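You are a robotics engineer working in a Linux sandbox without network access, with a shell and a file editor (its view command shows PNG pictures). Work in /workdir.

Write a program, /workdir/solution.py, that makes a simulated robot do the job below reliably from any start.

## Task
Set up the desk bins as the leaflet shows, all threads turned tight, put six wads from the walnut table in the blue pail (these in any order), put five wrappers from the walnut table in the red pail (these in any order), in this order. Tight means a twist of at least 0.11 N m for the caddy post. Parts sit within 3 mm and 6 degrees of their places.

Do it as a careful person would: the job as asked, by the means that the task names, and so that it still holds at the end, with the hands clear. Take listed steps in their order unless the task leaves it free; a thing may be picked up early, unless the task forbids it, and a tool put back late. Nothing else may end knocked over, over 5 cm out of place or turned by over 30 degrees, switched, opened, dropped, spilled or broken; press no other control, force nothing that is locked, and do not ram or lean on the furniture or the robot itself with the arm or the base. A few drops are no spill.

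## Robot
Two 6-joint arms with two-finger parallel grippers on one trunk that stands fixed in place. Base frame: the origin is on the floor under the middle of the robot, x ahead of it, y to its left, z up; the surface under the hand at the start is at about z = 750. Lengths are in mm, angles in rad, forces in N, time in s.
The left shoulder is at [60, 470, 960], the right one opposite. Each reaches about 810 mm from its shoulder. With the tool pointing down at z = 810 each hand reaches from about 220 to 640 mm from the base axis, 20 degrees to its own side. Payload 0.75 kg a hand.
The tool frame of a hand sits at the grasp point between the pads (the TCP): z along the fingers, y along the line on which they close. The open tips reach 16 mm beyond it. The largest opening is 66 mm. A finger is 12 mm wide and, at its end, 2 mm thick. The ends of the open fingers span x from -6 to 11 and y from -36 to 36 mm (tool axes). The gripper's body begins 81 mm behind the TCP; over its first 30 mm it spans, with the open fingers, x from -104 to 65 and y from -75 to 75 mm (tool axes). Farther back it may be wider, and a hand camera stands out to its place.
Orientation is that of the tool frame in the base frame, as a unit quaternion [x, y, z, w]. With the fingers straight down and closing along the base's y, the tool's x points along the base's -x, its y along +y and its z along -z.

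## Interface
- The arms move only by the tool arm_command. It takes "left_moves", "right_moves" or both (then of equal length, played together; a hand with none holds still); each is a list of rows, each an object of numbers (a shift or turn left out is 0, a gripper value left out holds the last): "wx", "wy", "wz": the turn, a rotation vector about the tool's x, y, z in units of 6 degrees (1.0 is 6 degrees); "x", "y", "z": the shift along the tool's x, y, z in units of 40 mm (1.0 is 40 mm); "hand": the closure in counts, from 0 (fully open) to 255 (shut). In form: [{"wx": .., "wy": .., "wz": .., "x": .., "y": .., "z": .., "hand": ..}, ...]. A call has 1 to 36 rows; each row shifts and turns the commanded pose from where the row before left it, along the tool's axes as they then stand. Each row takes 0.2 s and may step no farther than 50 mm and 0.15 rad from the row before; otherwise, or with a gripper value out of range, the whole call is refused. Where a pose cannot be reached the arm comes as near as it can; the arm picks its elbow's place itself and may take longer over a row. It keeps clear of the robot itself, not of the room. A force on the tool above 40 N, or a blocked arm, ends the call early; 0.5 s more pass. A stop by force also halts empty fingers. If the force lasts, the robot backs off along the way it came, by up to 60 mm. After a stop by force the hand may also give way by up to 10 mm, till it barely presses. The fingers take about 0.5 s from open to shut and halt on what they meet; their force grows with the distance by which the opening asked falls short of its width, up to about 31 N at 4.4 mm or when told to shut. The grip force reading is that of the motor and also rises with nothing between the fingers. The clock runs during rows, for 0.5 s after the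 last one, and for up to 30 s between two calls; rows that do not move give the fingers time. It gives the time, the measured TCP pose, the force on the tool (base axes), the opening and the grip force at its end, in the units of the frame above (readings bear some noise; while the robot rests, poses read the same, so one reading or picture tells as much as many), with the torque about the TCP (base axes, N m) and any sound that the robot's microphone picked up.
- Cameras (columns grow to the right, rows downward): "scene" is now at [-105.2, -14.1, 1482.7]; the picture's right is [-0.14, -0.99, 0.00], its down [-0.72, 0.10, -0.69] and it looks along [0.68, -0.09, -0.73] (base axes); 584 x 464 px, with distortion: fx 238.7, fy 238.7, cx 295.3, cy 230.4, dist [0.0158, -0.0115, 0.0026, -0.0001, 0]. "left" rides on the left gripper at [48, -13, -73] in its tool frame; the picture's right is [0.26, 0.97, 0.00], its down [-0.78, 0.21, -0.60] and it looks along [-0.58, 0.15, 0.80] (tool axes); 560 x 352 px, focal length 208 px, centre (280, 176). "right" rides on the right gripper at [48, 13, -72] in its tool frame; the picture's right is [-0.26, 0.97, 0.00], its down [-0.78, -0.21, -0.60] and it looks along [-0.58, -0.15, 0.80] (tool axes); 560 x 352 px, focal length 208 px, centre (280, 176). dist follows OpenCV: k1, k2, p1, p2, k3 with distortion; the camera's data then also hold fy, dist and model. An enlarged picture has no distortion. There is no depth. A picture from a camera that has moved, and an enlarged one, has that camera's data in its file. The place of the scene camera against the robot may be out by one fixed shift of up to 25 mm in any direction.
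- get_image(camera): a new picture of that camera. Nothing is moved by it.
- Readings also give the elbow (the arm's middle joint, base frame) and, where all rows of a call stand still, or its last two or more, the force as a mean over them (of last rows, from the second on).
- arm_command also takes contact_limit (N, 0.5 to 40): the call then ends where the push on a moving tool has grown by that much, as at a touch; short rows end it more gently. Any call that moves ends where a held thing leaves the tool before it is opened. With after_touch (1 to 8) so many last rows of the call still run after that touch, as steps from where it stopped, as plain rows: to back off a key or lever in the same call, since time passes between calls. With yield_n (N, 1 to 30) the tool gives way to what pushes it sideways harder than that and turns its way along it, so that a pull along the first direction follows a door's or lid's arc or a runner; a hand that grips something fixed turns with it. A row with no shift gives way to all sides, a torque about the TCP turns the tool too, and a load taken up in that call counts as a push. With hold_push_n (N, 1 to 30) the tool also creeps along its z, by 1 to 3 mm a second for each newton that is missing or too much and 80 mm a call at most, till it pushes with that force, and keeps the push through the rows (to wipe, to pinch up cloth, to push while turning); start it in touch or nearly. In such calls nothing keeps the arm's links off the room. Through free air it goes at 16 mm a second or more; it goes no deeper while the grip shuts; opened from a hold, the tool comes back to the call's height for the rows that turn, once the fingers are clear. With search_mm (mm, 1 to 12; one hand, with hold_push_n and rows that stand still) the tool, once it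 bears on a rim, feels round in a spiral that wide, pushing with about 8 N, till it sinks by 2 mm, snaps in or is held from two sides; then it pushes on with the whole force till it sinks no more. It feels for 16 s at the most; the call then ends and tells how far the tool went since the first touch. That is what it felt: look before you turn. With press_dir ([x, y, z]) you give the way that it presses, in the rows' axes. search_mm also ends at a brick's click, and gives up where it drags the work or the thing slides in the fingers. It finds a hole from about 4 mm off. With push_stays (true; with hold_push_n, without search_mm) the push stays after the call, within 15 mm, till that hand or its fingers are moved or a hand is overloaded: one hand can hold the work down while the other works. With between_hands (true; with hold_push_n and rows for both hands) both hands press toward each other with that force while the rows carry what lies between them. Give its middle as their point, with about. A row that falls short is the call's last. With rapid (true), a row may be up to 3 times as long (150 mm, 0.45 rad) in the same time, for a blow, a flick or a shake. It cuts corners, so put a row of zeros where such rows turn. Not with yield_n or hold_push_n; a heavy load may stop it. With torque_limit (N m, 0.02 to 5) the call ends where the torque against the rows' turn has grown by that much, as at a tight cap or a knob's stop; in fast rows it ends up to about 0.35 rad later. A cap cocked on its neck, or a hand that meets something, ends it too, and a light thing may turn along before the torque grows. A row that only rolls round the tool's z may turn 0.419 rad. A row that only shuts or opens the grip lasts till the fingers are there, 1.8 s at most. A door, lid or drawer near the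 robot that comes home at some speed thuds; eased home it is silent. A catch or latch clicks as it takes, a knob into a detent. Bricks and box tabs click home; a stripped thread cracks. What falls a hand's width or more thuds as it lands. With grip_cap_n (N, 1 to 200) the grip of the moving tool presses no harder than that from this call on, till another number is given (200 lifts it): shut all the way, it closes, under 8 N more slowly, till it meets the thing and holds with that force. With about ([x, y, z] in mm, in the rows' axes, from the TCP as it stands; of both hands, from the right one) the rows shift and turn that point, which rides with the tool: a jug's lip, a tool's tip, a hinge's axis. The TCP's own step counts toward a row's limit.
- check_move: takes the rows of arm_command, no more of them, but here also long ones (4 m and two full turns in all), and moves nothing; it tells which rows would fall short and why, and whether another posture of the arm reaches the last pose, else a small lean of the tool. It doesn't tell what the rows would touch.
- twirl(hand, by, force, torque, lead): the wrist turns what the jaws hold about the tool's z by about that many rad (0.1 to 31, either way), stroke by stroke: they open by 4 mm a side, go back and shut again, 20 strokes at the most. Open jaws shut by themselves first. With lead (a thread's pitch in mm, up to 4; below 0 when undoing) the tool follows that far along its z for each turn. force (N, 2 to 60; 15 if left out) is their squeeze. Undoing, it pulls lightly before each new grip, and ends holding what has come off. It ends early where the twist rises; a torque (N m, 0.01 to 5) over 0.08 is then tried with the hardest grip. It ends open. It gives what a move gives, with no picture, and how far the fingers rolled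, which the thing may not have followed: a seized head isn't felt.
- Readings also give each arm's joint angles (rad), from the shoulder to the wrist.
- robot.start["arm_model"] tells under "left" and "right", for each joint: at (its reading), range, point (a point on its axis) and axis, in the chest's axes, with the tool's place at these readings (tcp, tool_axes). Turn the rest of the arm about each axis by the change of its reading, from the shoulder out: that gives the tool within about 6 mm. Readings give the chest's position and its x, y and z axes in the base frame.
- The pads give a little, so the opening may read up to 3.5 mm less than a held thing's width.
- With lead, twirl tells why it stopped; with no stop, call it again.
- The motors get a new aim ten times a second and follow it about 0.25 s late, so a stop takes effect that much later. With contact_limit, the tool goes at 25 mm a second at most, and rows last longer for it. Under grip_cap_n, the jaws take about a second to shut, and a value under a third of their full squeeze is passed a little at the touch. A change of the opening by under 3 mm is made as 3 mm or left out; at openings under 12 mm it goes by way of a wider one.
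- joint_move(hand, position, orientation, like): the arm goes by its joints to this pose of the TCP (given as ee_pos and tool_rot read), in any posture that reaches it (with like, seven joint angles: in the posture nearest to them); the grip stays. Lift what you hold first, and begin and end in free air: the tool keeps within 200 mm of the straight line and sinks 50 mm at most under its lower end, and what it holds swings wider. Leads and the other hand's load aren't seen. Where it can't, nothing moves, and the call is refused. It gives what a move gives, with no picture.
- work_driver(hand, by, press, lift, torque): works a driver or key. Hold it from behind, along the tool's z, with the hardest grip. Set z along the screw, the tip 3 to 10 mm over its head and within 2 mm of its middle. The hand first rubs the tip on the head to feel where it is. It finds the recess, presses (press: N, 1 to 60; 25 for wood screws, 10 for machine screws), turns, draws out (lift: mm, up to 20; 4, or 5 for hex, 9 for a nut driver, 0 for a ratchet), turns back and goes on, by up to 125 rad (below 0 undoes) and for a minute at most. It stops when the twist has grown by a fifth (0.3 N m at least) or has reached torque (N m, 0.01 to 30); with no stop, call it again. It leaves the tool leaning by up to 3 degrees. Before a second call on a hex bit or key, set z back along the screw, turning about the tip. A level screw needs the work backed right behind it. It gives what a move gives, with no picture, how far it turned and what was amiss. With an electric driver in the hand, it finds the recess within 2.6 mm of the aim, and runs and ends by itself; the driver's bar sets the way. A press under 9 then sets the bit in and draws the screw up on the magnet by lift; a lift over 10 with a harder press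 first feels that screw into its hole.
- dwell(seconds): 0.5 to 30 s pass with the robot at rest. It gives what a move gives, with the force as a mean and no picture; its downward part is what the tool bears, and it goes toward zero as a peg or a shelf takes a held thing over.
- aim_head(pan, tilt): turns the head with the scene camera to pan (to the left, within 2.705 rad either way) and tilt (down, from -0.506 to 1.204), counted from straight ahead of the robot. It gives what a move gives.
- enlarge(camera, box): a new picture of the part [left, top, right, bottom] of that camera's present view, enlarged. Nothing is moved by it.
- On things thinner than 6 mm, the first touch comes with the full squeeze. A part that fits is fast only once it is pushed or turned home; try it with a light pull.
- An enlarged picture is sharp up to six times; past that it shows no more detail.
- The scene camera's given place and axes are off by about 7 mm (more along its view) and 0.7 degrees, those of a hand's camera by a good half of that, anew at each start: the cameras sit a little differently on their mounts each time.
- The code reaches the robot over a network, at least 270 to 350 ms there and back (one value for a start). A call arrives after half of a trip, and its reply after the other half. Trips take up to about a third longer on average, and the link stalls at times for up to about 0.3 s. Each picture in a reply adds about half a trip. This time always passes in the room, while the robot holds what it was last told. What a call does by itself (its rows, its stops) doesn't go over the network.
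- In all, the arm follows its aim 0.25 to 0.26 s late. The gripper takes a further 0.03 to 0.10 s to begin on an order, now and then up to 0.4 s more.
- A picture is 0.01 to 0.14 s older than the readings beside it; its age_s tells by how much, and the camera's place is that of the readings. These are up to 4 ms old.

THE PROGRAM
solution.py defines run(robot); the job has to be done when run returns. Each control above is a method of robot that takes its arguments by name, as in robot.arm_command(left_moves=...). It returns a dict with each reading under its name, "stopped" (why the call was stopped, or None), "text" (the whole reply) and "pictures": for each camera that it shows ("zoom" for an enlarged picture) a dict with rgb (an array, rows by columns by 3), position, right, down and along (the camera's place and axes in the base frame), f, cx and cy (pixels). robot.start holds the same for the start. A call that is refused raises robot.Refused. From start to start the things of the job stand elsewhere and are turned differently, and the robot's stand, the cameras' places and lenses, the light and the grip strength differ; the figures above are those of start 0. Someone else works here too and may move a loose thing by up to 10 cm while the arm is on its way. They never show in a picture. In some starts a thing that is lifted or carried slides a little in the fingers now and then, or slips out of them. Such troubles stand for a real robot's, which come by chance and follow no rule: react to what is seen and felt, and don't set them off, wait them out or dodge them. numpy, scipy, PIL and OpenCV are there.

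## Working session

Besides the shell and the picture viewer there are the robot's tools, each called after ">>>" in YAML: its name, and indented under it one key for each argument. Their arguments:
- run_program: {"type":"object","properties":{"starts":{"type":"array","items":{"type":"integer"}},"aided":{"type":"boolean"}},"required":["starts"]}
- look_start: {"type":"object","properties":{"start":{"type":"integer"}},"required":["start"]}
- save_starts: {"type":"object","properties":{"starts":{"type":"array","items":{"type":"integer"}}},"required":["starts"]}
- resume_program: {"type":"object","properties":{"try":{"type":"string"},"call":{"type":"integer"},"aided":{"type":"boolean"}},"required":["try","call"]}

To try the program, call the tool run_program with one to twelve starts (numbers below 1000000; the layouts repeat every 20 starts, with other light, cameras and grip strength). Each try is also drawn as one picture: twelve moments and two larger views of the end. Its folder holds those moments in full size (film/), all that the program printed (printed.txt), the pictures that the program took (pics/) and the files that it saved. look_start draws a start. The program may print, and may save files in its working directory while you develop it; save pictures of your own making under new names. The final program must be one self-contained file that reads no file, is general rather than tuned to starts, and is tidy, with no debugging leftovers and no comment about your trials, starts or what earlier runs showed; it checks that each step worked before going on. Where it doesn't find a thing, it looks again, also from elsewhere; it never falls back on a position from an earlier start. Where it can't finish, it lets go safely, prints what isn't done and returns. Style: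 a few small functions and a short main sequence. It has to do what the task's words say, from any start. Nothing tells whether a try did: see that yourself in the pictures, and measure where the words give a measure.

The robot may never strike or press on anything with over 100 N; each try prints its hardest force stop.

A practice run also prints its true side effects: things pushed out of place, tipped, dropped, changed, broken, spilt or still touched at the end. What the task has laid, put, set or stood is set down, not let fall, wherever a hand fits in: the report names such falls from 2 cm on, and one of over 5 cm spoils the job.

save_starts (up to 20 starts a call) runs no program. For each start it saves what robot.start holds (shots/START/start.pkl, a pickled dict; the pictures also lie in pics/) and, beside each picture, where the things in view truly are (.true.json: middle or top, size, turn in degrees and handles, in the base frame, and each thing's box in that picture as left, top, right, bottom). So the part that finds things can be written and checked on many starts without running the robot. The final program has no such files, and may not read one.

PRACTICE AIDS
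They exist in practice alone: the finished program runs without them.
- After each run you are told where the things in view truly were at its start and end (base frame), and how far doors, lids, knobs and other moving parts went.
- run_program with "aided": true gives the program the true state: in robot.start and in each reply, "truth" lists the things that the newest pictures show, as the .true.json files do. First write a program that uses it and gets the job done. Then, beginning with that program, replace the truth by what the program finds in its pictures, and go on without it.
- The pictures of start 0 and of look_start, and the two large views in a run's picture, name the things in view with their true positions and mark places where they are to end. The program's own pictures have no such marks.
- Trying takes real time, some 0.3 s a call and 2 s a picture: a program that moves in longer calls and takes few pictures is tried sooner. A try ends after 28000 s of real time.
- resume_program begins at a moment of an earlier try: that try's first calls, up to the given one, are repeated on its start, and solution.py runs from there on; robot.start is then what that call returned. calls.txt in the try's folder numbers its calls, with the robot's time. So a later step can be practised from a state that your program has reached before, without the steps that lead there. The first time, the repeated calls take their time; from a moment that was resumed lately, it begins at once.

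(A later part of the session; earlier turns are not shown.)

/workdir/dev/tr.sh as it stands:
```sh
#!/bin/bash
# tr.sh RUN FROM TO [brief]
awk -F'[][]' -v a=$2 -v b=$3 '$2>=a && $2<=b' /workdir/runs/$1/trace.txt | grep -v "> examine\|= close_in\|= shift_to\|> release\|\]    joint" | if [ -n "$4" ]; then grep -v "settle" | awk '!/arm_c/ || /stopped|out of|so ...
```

```bash
cd /workdir && grep -n checkpoint runs/090_start159/trace.txt | head -12; W=190 dev/tr.sh 090_start159 270 425 | grep -v "trim\|weigh" | head -190
```

```text
15:[26] checkpoint find the things 26
46:[59] checkpoint calibrate the arms 59
107:[93] checkpoint trouble 93
323:[222] checkpoint bring the caddy within reach 222
353:[254] checkpoint calibrate the arms finely 254
452:[335] checkpoint trouble 335
559:[419] checkpoint screw the post tight 419
564:[425] checkpoint set the caddy straight 425
606:[450] checkpoint trouble 450
639:[475] checkpoint trouble 475
699:[518] checkpoint trouble 518
732:[543] checkpoint trouble 543
[270] arm_c r n=11 p=[368.3 -10.9 878.4] F=[-1.3 -0.3 -0.4] w=20.6 T=0.03 t=528.3
[271] arm_c r n=11 p=[369. -10.9 879.7] F=[-4.8 -6.3 -0.9] w=20.6 T=-0.03 t=531.3
[272] arm_c r n=11 p=[370.5 -10.4 876.1] F=[-4.5 -5.6 -3. ] w=20.6 T=0.02 t=534.4
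[272] settle [-3.2 1. 0.4 0.1 0.2 0.3] -> [-0.7 1.3 -1.5 0.2 -0. 0.2] 3
[273] arm_c r n=5 p=[367.4 -10.2 873.1] F=[-4.5 -2.9 16.7] w=20.6 T=-0.03 t=536.2
[274] arm_c r n=3 p=[367.4 -10.2 873.2] F=[-7.1 -6.3 15.4] w=20.6 T=-0.04 t=537.6
[274] is_down post False 12.2<9.0 [-3.6 1.9 12.1 0.3 -0.1 0.5] w 20.6
[275] arm_c r n=4 p=[369. -11. 873.4] F=[-6. -6.5 -3.5] w=20.6 T=0.04 t=539.2
[276] arm_c r n=5 p=[374. -13.4 882.5] F=[ 0.5 0.2 -3.2] w=20.6 T=0.0 t=541.0
[278] fit post <[363.8 -9.3 788.9] y-50.1 t1.1> d [ 2.6 -2.3 1.7 -0.4 -0.2 0. ] share 0.60
[280] fit caddy <[347.4 -4.7 750. ] y-89.3 t0.0> d [ 2.7 -0.5 -0. 0. 0. 0.7] share 0.92
[281] arm_c r n=2 p=[382.5 -14.8 879.6] F=[ 3.6 4. -0.8] w=20.6 T=-0.01 t=544.4
[282] arm_c r n=11 p=[382.6 -16.3 874. ] F=[-2.1 -1.8 -1.7] w=20.6 T=0.02 t=547.4
[283] arm_c r n=11 p=[382.4 -15.1 874.1] F=[4.8 5.8 1. ] w=20.6 T=-0.01 t=550.4
[284] arm_c r n=11 p=[380.8 -17.4 877.4] F=[-0.4 -2.7 -1.8] w=20.6 T=-0.02 t=553.4
[284] settle [ 5.5 -1.7 3.3 0.3 -0.5 -0.5] -> [ 3.7 -4.3 1. -0.3 -0.1 -0.4] 3
[285] arm_c r n=6 p=[381. -14.3 868.1] F=[2.2 0.5 4.4] w=20.6 T=0.04 t=555.5
[286] arm_c r n=2 p=[380.9 -14.3 868.1] F=[ 3. -0.9 9. ] w=20.6 T=-0.01 t=556.8
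[286] is_down post False 8.4<9.0 [ 7.1 -2.2 8.3 0.2 -0.4 -0.4] w 20.6
[287] arm_c r n=6 p=[379.7 -15.3 872.5] F=[ 2.4 0. -3.8] w=20.6 T=0.01 t=558.8
[288] arm_c r n=4 p=[373.5 -11.3 882.9] F=[ 2.2 2.6 -2.9] w=20.6 T=-0.02 t=560.4
[290] fit post <[360.1 0.7 787.8] y-49.3 t0.9> d [ 0.2 4.5 -1.5 0.8 0. -0. ] share 0.53
[292] fit caddy <[347.2 -4.7 750. ] y-89.3 t0.0> d [-0.2 0. -0. 0. 0. -0. ] share 0.91
[293] arm_c r n=2 p=[363.3 -6.3 882. ] F=[6.3 8.3 2.3] w=20.6 T=0.02 t=563.8
[294] arm_c r n=11 p=[360.5 -6.5 881.9] F=[0.9 1.5 0.7] w=20.6 T=0.03 t=566.8
[295] arm_c r n=11 p=[362.7 -8.1 882.1] F=[0. 0.6 4.3] w=20.6 T=0.01 t=569.8
[296] arm_c r n=11 p=[363.8 -9.7 882. ] F=[-4.4 -5.8 1.9] w=20.6 T=0.04 t=572.8
[296] settle [-3.1 5.2 3.4 0.5 -0.3 0.4] -> [-2.5 1.8 3.5 0.5 -0.1 0.4] 3
[297] arm_c r n=6 p=[368.8 -7.4 881.7] F=[-2.2 -1.7 19.2] w=20.6 T=-0.02 t=574.8
[298] arm_c r n=6 p=[368.9 -7.6 881.7] F=[ 3.3 6.3 22.4] w=20.6 T=-0.04 t=576.8
[298] is_down post False 20.3<9.0 [ 2. 6.9 19.9 1.7 -1. -0.1] w 20.6
[299] arm_c r n=5 p=[368.4 -8.1 881.6] F=[-3.1 -3.2 4.4] w=20.6 T=0.0 t=578.7
[300] arm_c r n=5 p=[368.3 -13.5 884.3] F=[-1.9 -2.2 -3.2] w=20.6 T=0.0 t=580.5
[302] fit post <[357.2 -9.1 785.7] y-49.5 t0.8> d [-2. -2.1 -2.4 -0.3 -0.2 0. ] share 0.62
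[304] fit caddy <[347.3 -4.7 750. ] y-89.3 t0.0> d [ 0.1 -0. -0. 0. 0. 0. ] share 0.91
[305] arm_c r n=2 p=[375.3 -15.1 883.7] F=[1.3 1.7 1.2] w=20.6 T=0.02 t=583.6
[306] arm_c r n=11 p=[375.4 -15.8 881.5] F=[3.3 4.9 7.3] w=20.6 T=-0.01 t=586.7
[307] arm_c r n=11 p=[374.7 -15.2 881.6] F=[2.3 3.9 7.7] w=20.6 T=0.01 t=589.7
[308] arm_c r n=11 p=[374.6 -14.9 881.7] F=[3.8 3.3 6. ] w=20.6 T=0.02 t=592.7
[308] settle [ 3.8 -1.8 2.3 0. -0.3 -0.5] -> [ 3.1 -1.6 0.3 -0.1 -0. -0.2] 3
[309] arm_c r n=6 p=[377.2 -13.1 881.2] F=[ 4.2 0.4 18.7] w=20.6 T=-0.02 t=594.7
[310] arm_c r n=5 p=[377.2 -13.1 881.2] F=[ 3.8 1.7 20.9] w=20.6 T=-0.02 t=596.5
[310] is_down post False 16.7<9.0 [ 4.3 -0.9 16.4 1.1 -0.9 -0.6] w 20.6
[311] arm_c r n=5 p=[374.6 -13.8 881.3] F=[-0.9 -2.9 4.7] w=20.6 T=-0.02 t=598.3
[312] arm_c r n=5 p=[366.2 -12.9 886.5] F=[-1.8 -2.2 -2.8] w=20.6 T=0.01 t=600.1
[313] arm_c r n=1 p=[369.1 -9.8 885.2] F=[-4.6 -8.1 -2.3] w=20.6 T=0.02 t=601.1
[315] fit post <[356.6 -6.9 786.3] y-49.1 t1.6> d [ 1. -1.8 -0. -0.9 -0.4 0. ] share 0.52
[317] fit caddy <[347.2 -4.5 750. ] y-89.3 t0.0> d [-0.1 0.2 -0. 0. 0. -0. ] share 0.89
[318] arm_c r n=1 p=[368.2 -11.8 881.2] F=[3.9 7.1 4.4] w=20.6 T=-0.03 t=604.1
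[319] arm_c r n=11 p=[367.7 -12.2 881.3] F=[-2. -3.7 2.5] w=20.6 T=0.02 t=607.1
[320] arm_c r n=11 p=[368.6 -12.1 881.2] F=[-2.3 -3.8 0.6] w=20.6 T=0.05 t=610.1
[321] arm_c r n=11 p=[371.1 -13.7 881. ] F=[-0.9 -3.1 2. ] w=20.6 T=0.06 t=613.1
[321] settle [-2.7 2. -0.2 -0.5 0.5 0.1] -> [ 0.2 0.1 -0.3 -0.2 0.1 0. ] 3
[322] arm_c r n=6 p=[376.3 -12. 880.3] F=[ 3.5 3. 19.3] w=20.6 T=0.0 t=615.1
[323] arm_c r n=5 p=[376.6 -12. 880.2] F=[ 4.1 4.6 19.2] w=20.6 T=0.0 t=617.0
[323] is_down post False 15.9<9.0 [ 4.4 1.7 15.6 1.4 -0.9 -0.4] w 20.6
[324] arm_c r n=5 p=[374. -13.7 880.6] F=[-1.3 -4.5 2.9] w=20.6 T=-0.01 t=618.8
[325] arm_c r n=5 p=[368.6 -15.1 881.1] F=[ 0.8 2.1 -2.3] w=20.6 T=-0.01 t=620.6
[326] arm_c r n=2 p=[372.7 -11.9 883.5] F=[-5.8 -7.1 -1.9] w=20.6 T=0.02 t=621.8
[328] fit post <[356.8 -8.4 784.4] y-49.4 t1.4> d [-2.1 -0.8 -0.3 -0.5 -0.1 0. ] share 0.62
[330] fit caddy <[347.2 -4.5 750. ] y-89.3 t0.0> d [0. 0. 0. 0. 0. 0.] share 0.91
[331] arm_c r n=1 p=[373.4 -12.2 880.4] F=[4. 6.8 5.1] w=20.6 T=-0.02 t=624.9
[331] settle [-0.8 -0.8 -1.6 -0.1 0.3 -0. ] -> [-0.8 -0.8 -1.6 -0.1 0.3 -0. ] 0
[332] arm_c r n=7 p=[377.6 -10.3 879.8] F=[ 2.6 2.7 16.6] w=20.6 T=0.01 t=627.1
[333] arm_c r n=4 p=[378.9 -10.2 880. ] F=[ 2.1 0.9 19.1] w=20.6 T=0.0 t=628.8
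[333] is_down post False 14.9<9.0 [ 3.3 0.3 14.6 1.2 -0.8 -0.4] w 20.6
[334] arm_c r n=4 p=[375.6 -12.3 880.7] F=[-3.2 -6.3 2.6] w=20.6 T=-0.02 t=630.4
[335] arm_c r n=4 p=[371.6 -12.8 883.5] F=[ 1.3 1.4 -1.7] w=20.6 T=-0.01 t=632.0
[335] ! put_in the post does not go into its place
[335] ## trouble screw_post : the post does not go into its place
[335] checkpoint trouble 335
[335] > recover
[336] arm_c r n=1 p=[371.6 -12.6 883.9] F=[-0.1 1.2 -2.6] w=20.6 T=0.01 t=633.1
[337] arm_c r n=29 p=[ 279.7 -518.3 1077.1] F=[3.1 0.1 1.4] w=20.6 T=0.0 t=639.8
[341] fit caddy <[347.2 -4.8 750. ] y-89.4 t0.0> d [-0. -0.3 0. -0. 0. -0.1] share 0.93
[341] > pick_for post . right a(12, 4, 4)
[341] > put_in right <[361.2 -4.6 766. ] y-49.4 t0.0> 10.50
[342] arm_c r n=28 p=[375.2 -11.8 886.4] F=[-0.3 0.9 2.5] w=20.6 T=-0.04 t=649.4
[344] fit post <[355.6 -8.4 782.7] y-49.6 t1.0> d [-2.8 -1.3 -4.2 -0.3 -0.1 -0. ] share 0.53
[346] fit caddy <[347.2 -4.6 750. ] y-89.3 t0.0> d [-0. 0.2 0. 0. 0. 0. ] share 0.92
[347] arm_c r n=1 p=[380.5 -9.9 882. ] F=[-4.1 -4. -1.4] w=20.6 T=-0.06 t=652.5
[348] arm_c r n=11 p=[378.3 -11.4 879.8] F=[-3.1 -1.1 -1. ] w=20.6 T=-0.01 t=655.5
[349] arm_c r n=11 p=[380.7 -9.8 885.4] F=[-3. -4.1 -1.3] w=20.6 T=0.01 t=658.5
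[350] arm_c r n=11 p=[382.3 -9.3 885.3] F=[ 0.3 -0.5 -0.9] w=20.6 T=0.01 t=661.5
[350] settle [-0.9 -0.2 -4.4 -0.1 0.2 -0. ] -> [ 0.9 0.4 -1.1 0.2 -0.1 -0.1] 3
[351] arm_c r n=5 p=[384.8 -7.4 884.1] F=[ 3.3 2.5 12.6] w=20.6 T=-0.01 t=663.3
[352] arm_c r n=4 p=[386.1 -7.5 883.6] F=[ 2.6 1.6 13.6] w=20.6 T=-0.03 t=664.9
[352] is_down post False 13.9<9.0 [ 6.7 4.4 13.6 1.2 -1. -0.3] w 20.6
[353] arm_c r n=4 p=[382.6 -9.8 884.6] F=[-2.7 -3.5 -0.2] w=20.6 T=0.01 t=666.5
[354] arm_c r n=5 p=[380.6 -10.4 893.2] F=[ 1.5 2.5 -2.6] w=20.6 T=0.05 t=668.8
[356] fit post <[359. -7.9 790.1] y-49.4 t1.1> d [-1.8 -1.7 0.9 -0.6 -0.1 -0. ] share 0.57
[358] fit caddy <[347.1 -4.6 750. ] y-89.3 t0.0> d [-0.1 -0. 0. 0. 0. 0. ] share 0.88
[359] arm_c r n=2 p=[381.3 -13.1 885.1] F=[6.5 8.5 1.1] w=20.6 T=-0.02 t=671.9
[360] arm_c r n=11 p=[381.6 -13.3 885. ] F=[1.7 3.5 1.7] w=20.6 T=-0.01 t=675.0
[361] arm_c r n=11 p=[379.9 -12. 887. ] F=[-1.1 -2.1 -1.3] w=20.6 T=0.02 t=678.0
[361] settle [ 1. -1. -0.8 -0.2 -0. -0.4] -> [-0.4 0.1 1.2 0.1 0.1 -0.1] 2
[362] arm_c r n=6 p=[383.1 -10.7 884.7] F=[-0.8 -1.4 12. ] w=20.6 T=-0.04 t=680.0
[363] arm_c r n=4 p=[385.6 -10.1 884. ] F=[ 5.4 4.6 16.8] w=20.6 T=-0.05 t=681.7
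[363] is_down post False 14.8<9.0 [ 4.3 1. 14.5 1.1 -1. -0.3] w 20.6
[364] arm_c r n=5 p=[382.5 -12.8 885. ] F=[-3.5 -5.9 -1. ] w=20.6 T=-0.01 t=683.6
[365] arm_c r n=4 p=[379. -13. 890.7] F=[ 2. 4.5 -2.9] w=20.6 T=0.0 t=685.2
[366] arm_c r n=1 p=[382.6 -10.6 895.1] F=[-5. -8.7 -1.9] w=20.6 T=0.03 t=686.3
[368] fit post <[356.5 -9.1 791.9] y-49.3 t1.3> d [-4. -2.5 0.2 -1.1 -0.1 -0. ] share 0.45
[368] fit post <[354.6 -10. 794.1] y-49.4 t5.9> d [-6.6 -3.6 2.1 -3.1 4.8 -0. ] share 0.72
[368] fit post <[354.7 -9.9 794.2] y-48.9 t4.7> d [12.4 6. -3.1 2.4 -7.4 -0. ] share 0.73
[368] fit post <[374.1 2.9 790.5] y-50.2 t11.7> d [-6.7 -0.5 -0.6 2.1 1.3 -0. ] share 0.18
[368] fit post <[324.9 -18.6 808.7] y-49.3 t23.0> d [ 1.4 7.2 0.7 2.2 -1.4 0. ] share 0.32
[368] fit post <[408.3 18.2 791.3] y-52.4 t31.8> d [ 6.5 4.7 -4. 3.6 -6. -0. ] share 0.32
[370] fit caddy <[347.1 -4.5 750. ] y-89.3 t0.0> d [0.1 0.1 0. 0. 0. 0. ] share 0.88
[371] arm_c r n=2 p=[380.3 -13.2 884.5] F=[4.7 6.7 2.3] w=20.6 T=-0.01 t=689.9
[372] arm_c r n=11 p=[379.2 -12.6 884.6] F=[4.1 6.2 1. ] w=20.6 T=0.0 t=692.9
[372] settle [ 1.4 -0.1 -0.2 -0.2 -0.1 0. ] -> [ 0.3 0.5 -0. 0. -0. -0.2] 1
[373] arm_c r n=6 p=[383.5 -10.9 883.7] F=[ 2.1 2.2 13.1] w=20.6 T=-0.01 t=695.0
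[374] arm_c r n=4 p=[384.5 -10.6 883.6] F=[ 1. -1.7 12. ] w=20.6 T=0.0 t=696.6
[374] is_down post False 15.8<9.0 [ 4.6 1.7 15.5 1.3 -0.9 -0.2] w 20.6
[375] arm_c r n=6 p=[382. -12.6 883.8] F=[2.6 2.3 0.9] w=20.6 T=-0.01 t=698.7
[376] arm_c r n=3 p=[376.9 -14.2 890.6] F=[-0.2 0. -3. ] w=20.6 T=0.01 t=700.0
[377] arm_c r n=1 p=[382.9 -11. 893.7] F=[-4.3 -6.5 -2.5] w=20.6 T=0.03 t=701.0
[379] fit post <[358.2 -7.3 792.8] y-49.0 t1.1> d [-2.2 -1.7 1.3 -0.9 0. 0. ] share 0.62
[381] fit caddy <[347. -4.7 750. ] y-89.3 t0.0> d [-0.1 -0.3 0. 0. 0. -0. ] share 0.90
[382] arm_c r n=2 p=[383.6 -13.7 883.7] F=[6.1 6.7 2.1] w=20.6 T=-0.01 t=704.2
[383] arm_c r n=11 p=[383.8 -13.5 884.1] F=[-0.1 -1.4 -1.2] w=20.6 T=0.04 t=707.3
[383] settle [-0.9 -0.7 -0.4 -0.4 0.1 -0.1] -> [-0.7 -0.6 0.1 -0. -0.1 0.2] 1
[384] arm_c r n=6 p=[388.2 -11.6 882.3] F=[ 0.6 -0.1 10.1] w=20.6 T=-0.02 t=709.4
[385] arm_c r n=4 p=[390.8 -10.7 881.8] F=[ 4.8 3.4 13.6] w=20.6 T=0.0 t=711.1
[385] is_down post False 14.5<9.0 [ 5.4 1.2 14.2 1.2 -1. -0.3] w 20.6
[386] arm_c r n=7 p=[385. -12.2 885.1] F=[-2. -3.2 -3. ] w=20.6 T=0.03 t=713.3
[387] arm_c r n=2 p=[382.9 -14.3 887.8] F=[-0.3 0.1 -3.9] w=20.6 T=0.04 t=714.5
[388] arm_c r n=1 p=[385.7 -10.5 894.6] F=[-5. -7.2 -1.5] w=20.6 T=0.04 t=715.5
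[390] fit post <[357.9 -8.4 790.6] y-49.2 t1.0> d [-2.1 -3.8 -2.5 -0.9 -0.1 0. ] share 0.41
[390] fit post <[352.5 -9.5 797.2] y-49.3 t7.4> d [-8.5 -4.5 3.8 -2.1 6.9 0. ] share 0.50
[390] fit post <[352.5 -9.7 797.4] y-48.3 t7.4> d [10. 5. -2. 2.4 -4.2 0. ] share 0.68
[390] fit post <[366.7 12.2 790.9] y-50.3 t13.0> d [-13.7 7.5 -1.2 6.9 5.2 0. ] share 0.26
[390] fit post <[327.9 -18.7 823.3] y-48.7 t26.6> d [ 3.6 6. 12.8 0.6 1.9 -0. ] share 0.38
[390] fit post <[408.7 14.1 791.7] y-53.0 t30.8> d [ 7.4 -0.7 -4. -1.9 -7.2 -0. ] share 0.34
[392] fit caddy <[347. -4.6 750. ] y-89.3 t0.0> d [ 0. 0.1 0. 0. 0. -0. ] share 0.90
[393] arm_c r n=2 p=[380.4 -12.3 884. ] F=[3.8 6.9 0.9] w=20.6 T=-0.02 t=719.1
[394] arm_c r n=11 p=[380.3 -14.3 884.1] F=[-2.3 -1.6 -1.3] w=20.6 T=0.03 t=722.1
[394] settle [-0.5 2.5 0.8 -0.4 0.1 -0. ] -> [-0.6 0.5 0.9 -0.2 0. 0.1] 1
[395] arm_c r n=6 p=[386.2 -12. 882.5] F=[ 1.6 -0.5 11.1] w=20.6 T=0.0 t=724.2
[396] arm_c r n=5 p=[384. -11.4 874.3] F=[ 4. 4.9 10.4] w=20.6 T=-0.03 t=726.0
[396] is_down post True 7.8<9.0 [ 1.6 1.2 7.6 0.6 -0.6 -0.3] w 20.6
[396] = put_in right <[361.2 -4.6 766. ] y-49.4 t0.0> 10.50 -> <[361.3 -6.2 766. ] y-49.3 t0.0> 1.8s
[396] > screw_tight right
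[397] arm_c r n=2 p=[384.1 -11.4 874.3] F=[-1.6 -3.5 7.6] w=20.6 T=-0.01 t=727.2
[398] arm_c r n=20 {'torque_limit': 0.06} p=[391.4 -15.8 872.1] F=[0.9 2.3 1.3] w=20.6 T=-0.08 t=728.6 stopped in row 3 (right hand): the torque grew by the amount asked
[398] > tighten right 0.08
[399] arm_c r n=6 p=[392.1 -16.2 872. ] F=[ 0.2 -0.4 11.5] w=20.6 T=-0.04 t=730.6
[400] arm_c r n=3 p=[393.3 -17.5 871.7] F=[ 1.1 1. 11.3] w=20.6 T=0.04 t=732.0
[401] arm_c r n=3 p=[394.4 -18.7 871.2] F=[ 1.7 -0.4 11.8] w=20.6 T=0.06 t=733.5
[402] arm_c r n=3 p=[395.2 -20. 870.9] F=[ 3.1 0.6 11.2] w=20.6 T=0.03 t=735.0
[403] arm_c r n=3 p=[396.3 -21.4 870.5] F=[ 1.6 -1.8 11.1] w=20.6 T=0.06 t=736.4
[404] arm_c r n=3 p=[397.2 -22.5 870.1] F=[ 1.1 -1.4 11.3] w=20.6 T=0.12 t=737.8
[405] arm_c r n=3 p=[397.7 -23.8 869.8] F=[ 1.9 -1.5 11.5] w=20.6 T=0.12 t=739.2
[406] arm_c r n=3 p=[398.5 -25. 869.3] F=[ 0.6 -5.6 8.9] w=20.6 T=0.1 t=740.7
[407] arm_c r n=3 p=[399.3 -26.2 869. ] F=[-0.1 -6.5 10. ] w=20.6 T=0.15 t=742.1
[408] arm_c r n=3 p=[399.8 -27. 868.6] F=[ 0.8 -5.5 10.7] w=20.6 T=0.11 t=743.6
[409] arm_c r n=3 p=[400.8 -27.9 868. ] F=[-1.3 -7.8 11.1] w=20.6 T=0.18 t=745.0
[410] arm_c r n=3 p=[401.7 -29. 867.4] F=[-0.3 -8.7 11.8] w=21.0 T=0.2 t=746.4
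[411] arm_c r n=3 p=[402.1 -29.8 867.4] F=[ 1.1 -4.5 11.9] w=21.0 T=0.25 t=747.8
[412] arm_c r n=3 p=[402.9 -30.9 866.9] F=[ 0.6 -9. 10.8] w=21.0 T=0.28 t=749.2
[413] arm_c r n=3 p=[403.9 -32.5 866.3] F=[ 1.2 -5.4 8.9] w=21.0 T=0.26 t=750.6
[414] arm_c r n=3 p=[404.3 -33.5 865.8] F=[ 1.1 -8.3 10.1] w=21.0 T=0.37 t=752.1
[415] arm_c r n=3 p=[405.5 -34.7 865.1] F=[ -1.5 -12.7 11.3] w=21.3 T=0.38 t=753.5
[416] arm_c r n=2 p=[405.3 -36.7 864.7] F=[-2.4 -4.2 0.7] w=21.3 T=0.1 t=754.7
[416] = tighten right 0.08 -> 0.24 0.0s
[417] arm_c r n=1 p=[406.2 -38.1 864.3] F=[3.3 3.5 3.2] w=21.0 T=0.09 t=755.8
[418] arm_c r n=1 p=[404.1 -37.5 863.9] F=[-1.3 -1.1 -0.5] w=46.2 T=-0.01 t=757.0
[419] arm_c r n=4 p=[394.8 -45.6 903. ] F=[ 0.7 0.3 -3.2] w=46.2 T=0.03 t=758.7
[419] checkpoint screw the post tight 419
[419] STEP set the caddy straight
[420] arm_c r n=23 p=[ 285.6 -521.9 1083.2] F=[ 3.1 -0.5 2.4] w=46.2 T=0.01 t=764.2
[425] fit caddy <[347. -4.1 750. ] y-89.3 t0.0> d [-0. 0.5 0. -0. 0. 0. ] share 0.85
[425] checkpoint set the caddy straight 425
[425] STEP snap the knob on
[425] > pick_for knob . left a(12, 4, 4)
[425] > close_in left knob . <[ 0. 0. 24.] y-105.0 t10.0>
```

```bash
cd /workdir && W=190 dev/tr.sh 090_start159 222 270 | grep -v "trim\|weigh" | head -80; W=390 dev/pic.py 090_start159:f267,f278,f302,f368,f390,425 4
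```

```text
[222] fit caddy <[346.5 -3.9 750. ] y-90.0 t0.0> d [-2.7 1.1 0. -0. 0. -0. ] share 0.92
[222] checkpoint bring the caddy within reach 222
[222] STEP calibrate the arms finely
[222] > calibrate left 9 40
[223] arm_c l n=23 p=[370.8 175.8 977.3] F=[0.3 0.9 1.6] w=66.1 T=-0.1 t=432.6
[224] fit caddy <[346. -3.9 751.6] y-90.0 t0.2> d [-0.5 -0. 1.6 0.1 0.2 -0. ] share 0.92
[225] arm_c l n=33 p=[137.1 -11.2 928.2] F=[1.1 4.7 0.6] w=66.1 T=-0.06 t=440.8
[226] fit caddy <[342.8 -5.4 749.3] y-90.1 t0.4> d [-3.7 -1.6 -0.7 0. 0.4 -0. ] share 0.92
[227] arm_c l n=7 p=[234.3 148.9 933.4] F=[ 0.9 -4.1 -1. ] w=66.1 T=0.01 t=443.5
[228] fit caddy <[347.3 -3.5 751.3] y-90.0 t0.1> d [ 0.8 0.4 1.3 -0.1 -0.1 0.1] share 0.92
[229] arm_c l n=13 p=[402.6 181.3 927.9] F=[-4.4 1.6 0.1] w=66.1 T=0.05 t=447.7
[230] fit caddy <[345.5 -3.5 749.8] y-90.0 t0.2> d [-1.1 0.4 -0.2 -0.1 0.1 0. ] share 0.94
[231] arm_c l n=35 p=[147.4 4.2 931.6] F=[-0.7 -5. 0.1] w=66.1 T=0.12 t=456.1
[232] fit caddy <[344.7 -4.3 750.2] y-90.1 t0.2> d [-1.8 -0.4 0.2 -0.1 -0.1 -0.1] share 0.94
[233] arm_c l n=35 p=[ 281.4 520.4 1079.4] F=[3.2 0.1 1.1] w=66.1 T=0.01 t=464.6
[238] fit caddy <[346.6 -3.9 750. ] y-90.1 t0.0> d [ 0. 0. 0. -0. 0. -0.] share 0.90
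[238] > calibrate right 9 40
[239] arm_c r n=11 p=[ 268.9 -184.2 914.4] F=[1.3 0.3 1.8] w=66.1 T=0.05 t=471.9
[240] fit caddy <[345.2 -2.8 750.8] y-90.0 t0.2> d [-1.3 1.1 0.8 0.1 0.1 0.1] share 0.90
[241] arm_c r n=6 p=[ 329.6 -107.8 1016.4] F=[-2.3 -4.9 -0.9] w=66.1 T=-0.03 t=474.5
[242] fit caddy <[346.2 -3.5 750.5] y-90.1 t0.3> d [-0.3 0.4 0.5 -0. -0.3 -0. ] share 0.91
[243] arm_c r n=13 p=[406.5 -80.1 938.7] F=[-7.5 -6.1 -1.5] w=66.1 T=-0.01 t=478.5
[244] fit caddy <[345.3 -4.4 750.5] y-89.8 t0.2> d [-1.3 -0.6 0.5 0.1 0.1 0.2] share 0.99
[245] arm_c r n=14 p=[ 200.6 -128.1 908.4] F=[ 0. 3.4 -0.4] w=66.1 T=-0.09 t=482.6
[246] fit caddy <[346.2 -3.3 750.8] y-90.1 t0.2> d [-0.4 0.5 0.8 0.2 0.1 -0. ] share 0.92
[247] arm_c r n=25 p=[391.3 -66. 848.1] F=[-5.2 -4.4 0.2] w=66.1 T=0.0 t=489.0
[248] fit caddy <[345.8 -3.2 750.6] y-89.9 t0.5> d [-0.8 0.6 0.6 -0.2 0.5 0.1] share 0.97
[249] arm_c r n=18 p=[ 282.2 -518.3 1081.7] F=[ 2.3 -0.5 0.1] w=66.1 T=-0.02 t=494.0
[254] fit caddy <[346.6 -3.8 750. ] y-90.1 t0.0> d [ 0. 0. 0. -0. 0. -0.] share 0.90
[254] checkpoint calibrate the arms finely 254
[254] STEP screw the post tight
[254] > pick_for post . right a(12, 4, 4)
[254] > close_in right post . <[ 0. 0. 92.] y75.0 t0.0>
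[255] arm_c r n=14 p=[ 481.1 -549.5 918.2] F=[0.2 1. 2.4] w=66.1 T=-0.02 t=502.0
[256] fit post <[ 480.8 -543.3 758. ] y0.0 t0.0> d [-1.5 0.6 0. 0. 0. 0. ] share 0.96
[256] = examine right post -> True 0.0s
[257] arm_c r n=1 p=[ 480.9 -549.2 917.2] F=[ 0.9 -0.4 1.7] w=45.8 T=0.0 t=503.7
[258] arm_c r n=3 p=[ 480.5 -548.4 880.7] F=[ 1. -0.7 1.7] w=45.8 T=-0.05 t=505.1
[258] settle [ 0.5 -0.8 0.6 0. 0.2 -0.2] -> [ 0.5 -0.8 0.6 0. 0.2 -0.2] 0
[259] arm_c r n=4 {'contact_limit': 10} p=[ 479.7 -547. 852.5] F=[0.6 0.3 2.2] w=45.8 T=-0.02 t=507.1
[260] arm_c r n=1 {'grip_cap_n': 200} p=[ 479.8 -546.9 852. ] F=[ 1.1 -0.2 4.4] w=20.6 T=-0.04 t=508.3
[261] arm_c r n=6 p=[ 478.2 -547.1 865.5] F=[ 0.3 -0.3 -3.4] w=20.6 T=0.02 t=510.4
[262] arm_c r n=6 p=[ 477.1 -547.8 915.1] F=[ 0.7 0.4 -3.9] w=20.6 T=0.04 t=512.5
[262] > put_in right <[358.7 -4.4 766. ] y-50.1 t0.0> 10.50
[263] arm_c r n=36 p=[409.3 -55.9 907.4] F=[-4.3 -4.9 -1.4] w=20.6 T=-0.01 t=520.5
[264] arm_c r n=5 p=[366.5 -12. 886. ] F=[0.9 0. 0.5] w=20.6 T=-0.01 t=522.4
[266] fit post <[354.6 -4.5 790.8] y-50.5 t0.2> d [-4.4 0.8 -2.1 -0.1 -0.1 0. ] share 0.58
[268] fit caddy <[344.6 -4.2 750. ] y-90.0 t0.0> d [-0.1 0.2 0. 0. 0. 0.1] share 0.92
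[269] arm_c r n=1 p=[368. -10.7 878. ] F=[-3.8 -5.1 1.2] w=20.6 T=0.0 t=525.3
[270] arm_c r n=11 p=[368.3 -10.9 878.4] F=[-1.3 -0.3 -0.4] w=20.6 T=0.03 t=528.3
```

View /tmp/m.png

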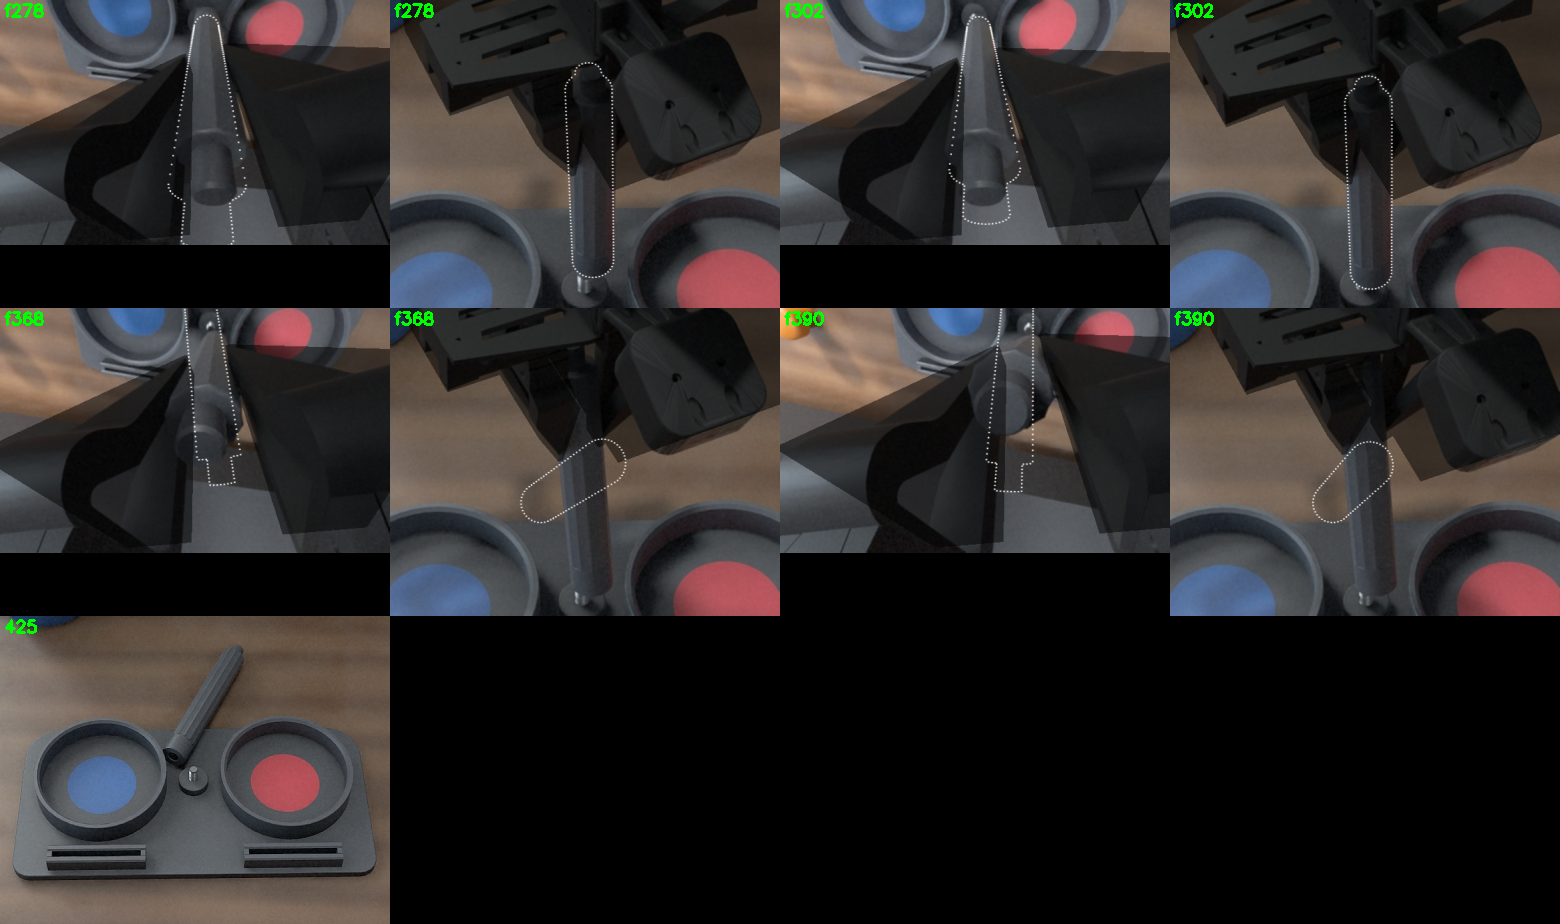

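```bash
cd /workdir && sed -n 1,175p src/30_vision.py; grep -n "POST\b" src/20_shapes.py; ls dev
```

```text
# ---------------------------------------------------------------- seeing

HUES = {'red': (-5, 14, 0.42), 'orange': (25, 11, 0.58), 'yellow': (54, 16, 0.35),
        'green': (130, 35, 0.25), 'blue': (217, 18, 0.45)}  # hue, its spread, least saturation
ON_TABLE = np.array([30, 30, 0.01, 1e-5, 1e-5, 0.3])  # how far a pose may differ from its guess
STANDING = np.array([30, 30, 3, 1e-5, 1e-5, 0.3])
AHEAD = np.array([5, 0.01, 0.01, 1e-5, 1e-5, 1e-5])
FREE = np.array([30, 30, 30, 0.3, 0.3, 0.3])


class View:
    """A picture and the pose of its camera; hidden marks the pixels that show the robot's fingers."""

    def __init__(self, picture, pose):
        self.rgb = cv2.GaussianBlur(picture['rgb'].astype(np.float32), (0, 0), 0.9)
        self.hsv = cv2.cvtColor(self.rgb, cv2.COLOR_RGB2HSV)
        self.f, self.centre, self.pose = picture['f'], np.array([picture['cx'], picture['cy']]) - 0.5, pose
        self.hidden = np.zeros(self.rgb.shape[:2], np.uint8)
        self.masks = {}

    def project(self, points):
        local = (points - self.pose[:3, 3]) @ self.pose[:3, :3]
        return self.centre + self.f * local[..., :2] / np.maximum(local[..., 2:], 5)

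    def at_height(self, pixels, z):
        ray = np.insert((np.asarray(pixels) - self.centre) / self.f, 2, 1, axis=-1) @ self.pose[:3, :3].T
        return self.pose[:3, 3] + ray * (z - self.pose[2, 3]) / np.minimum(ray[..., 2:], -0.05)

    def scale(self, points):
        """Pixels to the mm."""
        return self.f / np.maximum((points - self.pose[:3, 3]) @ self.pose[:3, 2], 5)

    def mask(self, colour):
        if colour not in self.masks:
            hue, saturation, value = cv2.split(self.hsv)
            if colour == 'any':
                mask = value >= 0
            elif colour in ('grey', 'lit'):  # no warmer than the robot's own black
                warmth = (self.rgb[..., 0] - self.rgb[..., 2] - 1) / (value + 0.01)
                mask = (saturation < 0.42) & (warmth < np.clip(np.median(np.r_[warmth[self.hidden > 0], 0]), 0.08, 0.3))
            else:
                middle, spread, least = HUES[colour]
                mask = (abs((hue - middle + 180) % 360 - 180) < spread) & (saturation > least) & (value > 14)
            self.masks[colour] = (mask & (self.hidden == 0)).astype(np.uint8)
        return self.masks[colour]

    def cover(self, points, image=None, value=1):
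        """Paints the convex hull of the points."""
        image = np.zeros_like(self.hidden) if image is None else image
        hull = cv2.convexHull(np.clip(self.project(points) * 16, -1e6, 1e6).round().astype(np.int32))
        return cv2.fillConvexPoly(image, hull, value, shift=4)

    def silhouette(self, part, pose, colour=None, above=0):
        image = np.zeros_like(self.hidden)
        for piece in (piece for piece in part.pieces if piece.colour != 'lit'):
            area = self.cover(apply(pose, piece.above(above)))
            if piece.window is not None:
                area &= self.cover(apply(pose, piece.window))
            image[area > 0] = not piece.hole and colour in (None, piece.colour)
        return image


def sample(image, pixels, outside=0):
    pixels = pixels.astype(np.float32)
    return cv2.remap(image, pixels[..., 0], pixels[..., 1], cv2.INTER_LINEAR, borderValue=outside)


def depth_in(hull, pixels):
    """How far the pixels lie inside a convex polygon."""
    along = unit(np.roll(hull, -1, 0) - hull)
    inward = np.stack([-along[:, 1], along[:, 0]], 1)
    return (pixels @ inward.T - (hull * inward).sum(1)).min(1)


def hull_of(view, points):
    pixels = view.project(points)
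    order = cv2.convexHull(pixels.astype(np.float32), returnPoints=False)[:, 0]
    return order, pixels[order]


def outline(view, part, pose):
    """For each piece: its colour, the points on its visible outline and their outward normals in the picture."""
    hulls = {piece: hull_of(view, apply(pose, piece.corners)) for piece in part.pieces}
    for index, (piece, (order, hull)) in enumerate(hulls.items()):
        steps = np.roll(hull, -1, 0) - hull
        ends = np.cumsum(np.linalg.norm(steps, axis=1))
        places = np.interp(np.linspace(0, ends[-1], int(np.clip(ends[-1] / 5, 24, 160)), endpoint=False),
                           np.r_[0, ends], np.arange(len(ends) + 1))
        side = places.astype(int)
        corners = piece.corners[order]
        points = corners[side] + (np.roll(corners, -1, 0) - corners)[side] * (places - side)[:, None]
        normals = unit(np.stack([steps[side, 1], -steps[side, 0]], 1))
        pixels = view.project(apply(pose, points))
        seen = points[:, 2] >= part.sunk
        if piece.window is None:
            covers = [cover for other, (_, cover) in hulls.items() if other is not piece and other.window is None]
        else:
            seen &= depth_in(hull_of(view, apply(pose, piece.window))[1], pixels) > 2
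            covers = [hull_of(view, apply(pose, other.above(points[0, 2])))[1] for other in part.pieces[index:]
                      if other.window is None and other.corners[:, 2].max() > points[0, 2] + 1]
        for cover in covers:
            seen &= depth_in(cover, pixels) < -1
        if seen.any() and piece.colour != 'cover':
            yield piece.colour, points[seen], normals[seen] * (-1 if piece.hole else 1)


def find_edges(view, colour, pixels, normals, reach):
    """Seeks the edge of a colour along each normal; gives where it is, whether it was found, and whether it is in view."""
    offsets = np.arange(-reach - 3, reach + 3.1, 0.5)
    line = pixels[:, None] + normals[:, None] * offsets[:, None]
    across = 1.5 * np.stack([-normals[:, 1], normals[:, 0]], 1)[:, None]
    rgb = sum(sample(view.rgb, line + k * across) for k in (-1, 0, 1)) / 3
    steps, inside = rgb[:, 5:-7] - rgb[:, 7:-5], sample(view.mask(colour).astype(np.float32), line)
    slope = steps.mean(2) if colour == 'lit' else np.linalg.norm(steps, axis=2)
    apart = 1 if colour == 'lit' else 1 - 0.8 * inside[:, 12:]
    free = sample((view.hidden == 0).astype(np.float32), line) > 0.99
    free = free[:, :-12] & free[:, 12:] & free[:, 6:-6]
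    offsets = offsets[6:-6]
    score = slope * inside[:, :-12] * apart * free * np.exp(-0.5 * (offsets / reach) ** 2)
    score = score[:, 1:-1] * (slope[:, 1:-1] >= np.maximum(slope[:, :-2], slope[:, 2:]))
    best, rows = score.argmax(1) + 1, np.arange(len(pixels))
    before, peak, after = (slope[rows, best + k] for k in (-1, 0, 1))
    offset = offsets[best] + 0.25 * (before - after) / np.minimum(before - 2 * peak + after, -1e-6)
    return pixels + normals * offset[:, None], score.max(1) > 0.5, free[:, len(offsets) // 2]


def fit(sights, guess, spread, reaches=(7, 4, 2, 1.2), edges=outline):
    """Draws the outline of a shape onto the edges in the pictures; sights are pairs of a view and the shape.

    Gives the pose and the share of the visible outline that lies on an edge.
    """
    pose, share = guess, 0.0
    if getattr(sights[0][1], 'round', False):
        spread = np.r_[spread[:5], 1e-5]
    for reach in reaches:
        matches, in_view = [], 0
        for view, shape in sights:
            for colour, points, normals in edges(view, shape, pose):
                placed = apply(pose, points)
                span = float(np.clip(reach * np.median(view.scale(placed)), 2, 40))
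                targets, found, free = find_edges(view, colour, view.project(placed), normals, span)
                matches.append((view, points[found], normals[found], targets[found], span))
                in_view += free.sum()
        for _ in range(4):
            normal, gradient, close = np.diag(spread ** -2.0), change_between(pose, guess) / spread ** 2, 0
            for view, points, normals, targets, span in matches:
                placed = apply(pose, points)
                pixels, scale = view.project(placed), view.scale(placed)
                miss = ((targets - pixels) * normals).sum(1)
                outward = -((pixels - view.centre) * normals).sum(1) / view.f
                pull = np.column_stack([normals, outward]) @ view.pose[:3, :3].T * scale[:, None]
                rows = np.hstack([pull, np.cross(placed - pose[:3, 3], pull)])
                weight = 0.3 / (1 + (miss / max(0.7, span / 4)) ** 2)
                normal += rows.T @ (rows * weight[:, None])
                gradient += rows.T @ (weight * miss)
                close += (abs(miss) < np.maximum(1.2, 0.7 * scale)).sum()
            pose = nudged(pose, np.linalg.solve(normal, gradient))
            share = close / max(in_view, 30)
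    return pose, share


def best_shift(view, part, pose, slack):
    """Slides the part's silhouette over the mask of its colour; gives the best score and the pose there."""
    middle = apply(pose, [0, 0, part.height / 2])
    margin = int(np.clip(5 * view.scale(middle), 2, 12))
    shape, whole = view.silhouette(part, pose, part.colour, part.sunk), view.silhouette(part, pose, part.colour)
    around = cv2.dilate(shape, np.ones((2 * margin + 1,) * 2, np.uint8))
    if shape.sum() < 20:
        return -1.0, pose
    x, y, width, height = cv2.boundingRect(around)
    around &= 1 - whole
    template = (shape / shape.sum() - 0.7 * around / max(around.sum(), 1))[y:y + height, x:x + width]
    pad = int(slack * view.scale(middle)) + 1
    mask = np.pad(view.mask(part.colour), pad)[y:y + height + 2 * pad, x:x + width + 2 * pad]
    scores = cv2.matchTemplate(mask.astype(np.float32), template.astype(np.float32), cv2.TM_CCORR)
104:POST = Part('post', [Piece('grey', lathe((10.9, 0), (10.9, 139))), Piece('grey', lathe((6, 139), (6, 151)))],
117:SEATS = {POST: slide(0, WELL_Y, 16), KNOB: slide(0, WELL_Y, 156),
130:    pieces = [Piece(piece.colour if part in (POST, KNOB) else 'cover', apply(SEATS[part], piece.corners))
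an1.py
an2.py
an3.py
an4.py
base.py
build.py
cal_005_start13.pkl
cal_005_start9.pkl
cams009.pkl
e1.py
e2.py
e3.py
e4.py
e5.py
e6.py
ed.py
ends.py
fitcaddy.py
fitfinger.py
hist.py
kin.py
layouts.pkl
lib.py
lit.pkl
m1.py
m2.py
mklay.py
mklit.py
mksight.py
mock.py
mont.py
off.py
ov.py
owl.py
pic.py
post.py
ring.py
ring2.py
rs.sh
sight005.pkl
sight023.pkl
slips.py
t1.py
t10.py
t11.py
t12.py
t13.py
t14.py
t15.py
t2.py
t3.py
t4.py
t5.py
t6.py
t7.py
t8.py
t9.py
tables.py
tail.py
tlit.py
tr.sh
vt.py
whole.py
wr.py
x1.py
x2.py
x3.py
x4.py
x5.py
x6.py
x7.py
xlit.py
```

```bash
cd /workdir && cat src/85_litter.py src/72_raking.py
```

```text
# ---------------------------------------------------------------- the litter

DEPTHS = np.arange(-45, 46, 5)
SWING = np.outer(np.linspace(25, 0, 18) * DEG, [1, 0, 0, 0, 0, 0])


def way_into(bench, arm, pail, opening):
    """Joint angles that bring the load over the pail, the tool's pose in its mouth, and how deep it can go with this opening.

    The arm swings in from behind the bins and low over the rim, so that the load passes over no other pail.
    """
    mouth, room = seat(bench, pail) @ slide(z=124), bench.room()
    lean, roll = block(np.array([0, 8, 13, 16, 19, 22, 28, 36]) * DEG, ALL_ROUND).T
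    tools = slide(*mouth[:3, 3]) @ spin(Z, arm.bearing(mouth)) @ DOWN @ spin(Y, -lean) @ spin(Z, roll)
    angles = arm.angles_for(tools[:, None] @ slide(z=DEPTHS))
    gaps = room.clearance(arm, angles, opening, load_points(arm), 8).reshape(len(tools), -1)
    steps = ((leeway(angles) > 0.05) & (gaps > 6)).cumprod(1).sum(1)
    swings = arm.angles_for(clear_of_knob(bench, mouth) @ inverse(mouth) @ tools @ slide(z=DEPTHS[0]))[:, None] + arm.sign * SWING
    spare = room.clearance(arm, swings, arm.opening, load_points(arm), 16).reshape(len(tools), -1).min(1)
    clear = (spare > 7) & (leeway(swings).min(1) > 0.02)
    best = np.argmax(np.where(steps > 6, steps + 0.6 * spare * clear - 0.5 * abs(angles[:, 0, 5] - arm.angles[5]), -99))
    if steps[best] <= 6:
        raise Trouble(f'the {arm.side} hand does not reach into the {pail.name}')
    return swings[best] if clear[best] else angles[best, :1], tools[best], DEPTHS[steps[best] - 1]


def put_in_pail(bench, arm, pail):
    """Lowers the load into the pail as far as the fingers have room, and lets go."""
    opening = min(arm.opening + 10, 66)
    way, mouth, depth = way_into(bench, arm, pail, opening)
    park(bench)
    try:
        travel(bench, arm, *way)
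        mouth = check_caddy(bench, arm) @ mouth
        arm.go(mouth @ slide(z=depth), 10)
    except Trouble:
        if arm.load or distance(arm.pose, mouth) > 60:
            raise
        return  # what slips out over the pail falls into it
    arm.grip(opening)
    arm.load = None
    arm.go(mouth @ slide(z=-35))
    arm.grip(66)


def take_nearest(bench, name, grips, arms):
    """Goes for the nearest piece of this kind that the first arm can take, or else the second; gives False if there is none."""
    for arm in arms:
        for piece in sorted(bench.litter(name), key=lambda piece: distance(bench.poses[piece], arm.shoulder)):
            choice = choose(bench, piece, grips, [arm])
            if choice:
                take(bench, arm, piece, grips, choice[1])
                return True
    return False


def tackle(bench, name, pail):
    """Takes a known piece of this kind, or rakes one to where it can be taken; gives False if there is none."""
    arms = bench.arms if pail is BLUE_PAIL else bench.arms[::-1]
    return (take_nearest(bench, name, GRIPS[name], arms)
            or bench.failures % 3 < 2 and any(rake_free(bench, piece) for piece in bench.litter(name))
            or take_nearest(bench, name, ASLANT, arms))


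def seek(bench, name, pail, lookouts):
    """Looks for a piece to tackle: with the scene camera, and then with the hands' cameras from the lookouts."""
    look_round(bench)
    for lookout in lookouts:
        if tackle(bench, name, pail):
            return True
        look_down_on(bench, lookout)
    return tackle(bench, name, pail)


def loaded_arm(bench):
    return next((arm for arm in bench.arms if arm.load), None)


def bin_piece(bench, name, pail):
    for _ in range(8):
        if loaded_arm(bench):
            return put_in_pail(bench, loaded_arm(bench), pail)
        if not (tackle(bench, name, pail) or seek(bench, name, pail, LOOKOUTS)):
            raise Trouble(f'no further {name} is to be had')
    raise Trouble(f'the {name} could not be taken')


def bin_strays(bench, name, pail):
    """Looks the table over, also behind the bins, for pieces of this kind that have not stayed in the pail."""
    for _ in range(8):
        if loaded_arm(bench):
            put_in_pail(bench, loaded_arm(bench), pail)
        elif not seek(bench, name, pail, LOOKOUTS[:1]):
            return
    raise Trouble(f'a {name} is still on the table')


# ---------------------------------------------------------------- raking litter that the fingers cannot take

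RAKE_OPENING, RAKE_LIFT = 18.0, slide(z=30)
# where the fingertips are set down: so far beside a piece's middle, behind its end and above the table
BEHIND = ((0, 5, 2), (0, -1, 2), (-20, 0, 2), (20, 0, 2))
ON_TOP = ((0, -11, 6), (0, -22, 12))
RAKINGS = [(lean, *touchdown) for touchdowns in (BEHIND, ON_TOP) for lean in (0, 25 * DEG, 42 * DEG) for touchdown in touchdowns]


def raking_poses(bench, arm, track, least_lean):
    """Tool poses that lead both fingertips abreast along a track, leaning as far as the reach demands; or None."""
    lean = np.maximum(np.interp(distance(track, arm.shoulder), (570, 690, 740), (0, 32 * DEG, 52 * DEG)), least_lean)
    heading, roll = block(np.arange(-75, 76, 15) * DEG if least_lean else (0,), ALL_ROUND).T[..., None]
    tools = slide(*track[:, :3, 3].T) @ spin(Z, arm.bearing(track) + heading) @ DOWN @ spin(Y, -lean) @ spin(Z, roll) @ slide(z=-16)
    angles = arm.angles_for(np.stack([tools, RAKE_LIFT @ tools @ slide(z=-35)], 2))
    free = leeway(angles).min((1, 2)) * (abs(np.diff(angles, axis=1)).max((1, 2, 3)) < 0.8)
    askew = abs(tools[:, 0, :3, Y] @ unit((track[-1] - track[0])[:3, 3])) + 2 * abs(tools[:, 0, Z, Y])
    rows = np.flatnonzero((free > 0) & (askew < 0.7))
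    gaps = Room(bench.kit(), bench.leaflet + [3, 0]).clearance(arm, angles[rows], RAKE_OPENING, enough=12)
    gaps = gaps.reshape(-1, 2 * len(track)).min(1)
    merit = np.where(gaps > 4, 1 + gaps / 12 + np.minimum(free[rows], 0.3) - askew[rows], 0)
    return tools[rows[merit.argmax()]] if merit.any() else None


def rake(bench, arm, tools):
    """Sets the fingertips down behind a piece of litter, or on it, and draws it along with them."""
    if distance(arm.shoulder, tools[-1]) > distance(arm.shoulder, tools[0]) - 20:
        tools = slide(z=3.5) @ tools  # fingertips that are pushed over the table dig in
    park(bench, but=arm)
    arm.grip(RAKE_OPENING)
    travel(bench, arm, arm.angles_for(RAKE_LIFT @ tools[0] @ slide(z=-35)))
    arm.go(RAKE_LIFT @ tools[0])
    arm.go(tools[0], 8, contact_limit=20)
    arm.relax()
    tools = slide(z=max((arm.pose - tools[0])[2, 3] - 4, 0)) @ tools
    arm.follow(arm.angles_for(tools[1:], LOWEST[2]), 12, push=1, contact_limit=25)
    arm.go(RAKE_LIFT @ arm.pose)
    arm.grip(66)
    look_round(bench)


def rake_free(bench, piece):
    """Rakes a piece of litter to the nearest spot where it can be taken; gives False if there is no way."""
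    if piece not in bench.poses:
        return False
    watcher = hover_over(bench, bench.poses[piece], (190, 270))
    if watcher and not examine(bench, watcher, piece) and choose(bench, piece, grips_of(piece), bench.arms):
        return True
    start, kit = bench.poses[piece], Room(bench.kit(), bench.leaflet)
    spots = free_spots(bench, piece, start[:2, 3] + bench.vary(15, 2))
    spots = spots[in_easy_reach(bench.left, spots, 560) | in_easy_reach(bench.right, spots, 560)]
    ways = spots - start[:2, 3]
    kinds = np.c_[np.arctan2(*ways.T[::-1]) // (8 * DEG), np.linalg.norm(ways, axis=1) // 50]
    spots = spots[np.sort(np.unique(kinds, axis=0, return_index=True)[1])]  # the nearest one for each heading and length
    tracks = (between(start, on_table(*spot, yaw_of(start)), 6) for spot in spots)
    clear = itertools.islice((track for track in tracks if stays_clear(kit, track, circle(piece.radius, 10, count=12))), 50)
    for (lean, beside, gap, height), track in itertools.product(RAKINGS + bench.vary(1.5, 4) * [0, 1, 1, 0], clear):
        back = unit((track[0] - track[-1])[:3, 3])
        behind = back * (np.linalg.norm(back @ start[:3, :3] * piece.corners.max(0)) + gap) + np.cross(back, [0, 0, beside])
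        for arm in sorted(bench.arms, key=lambda arm: distance(arm.shoulder, start)):
            tools = raking_poses(bench, arm, slide(*behind[:2], height) @ track, lean)
            if tools is not None and choose(bench, piece, grips_of(piece), bench.arms, start=track[-1]):
                rake(bench, arm, tools)
                return True
    return False
```

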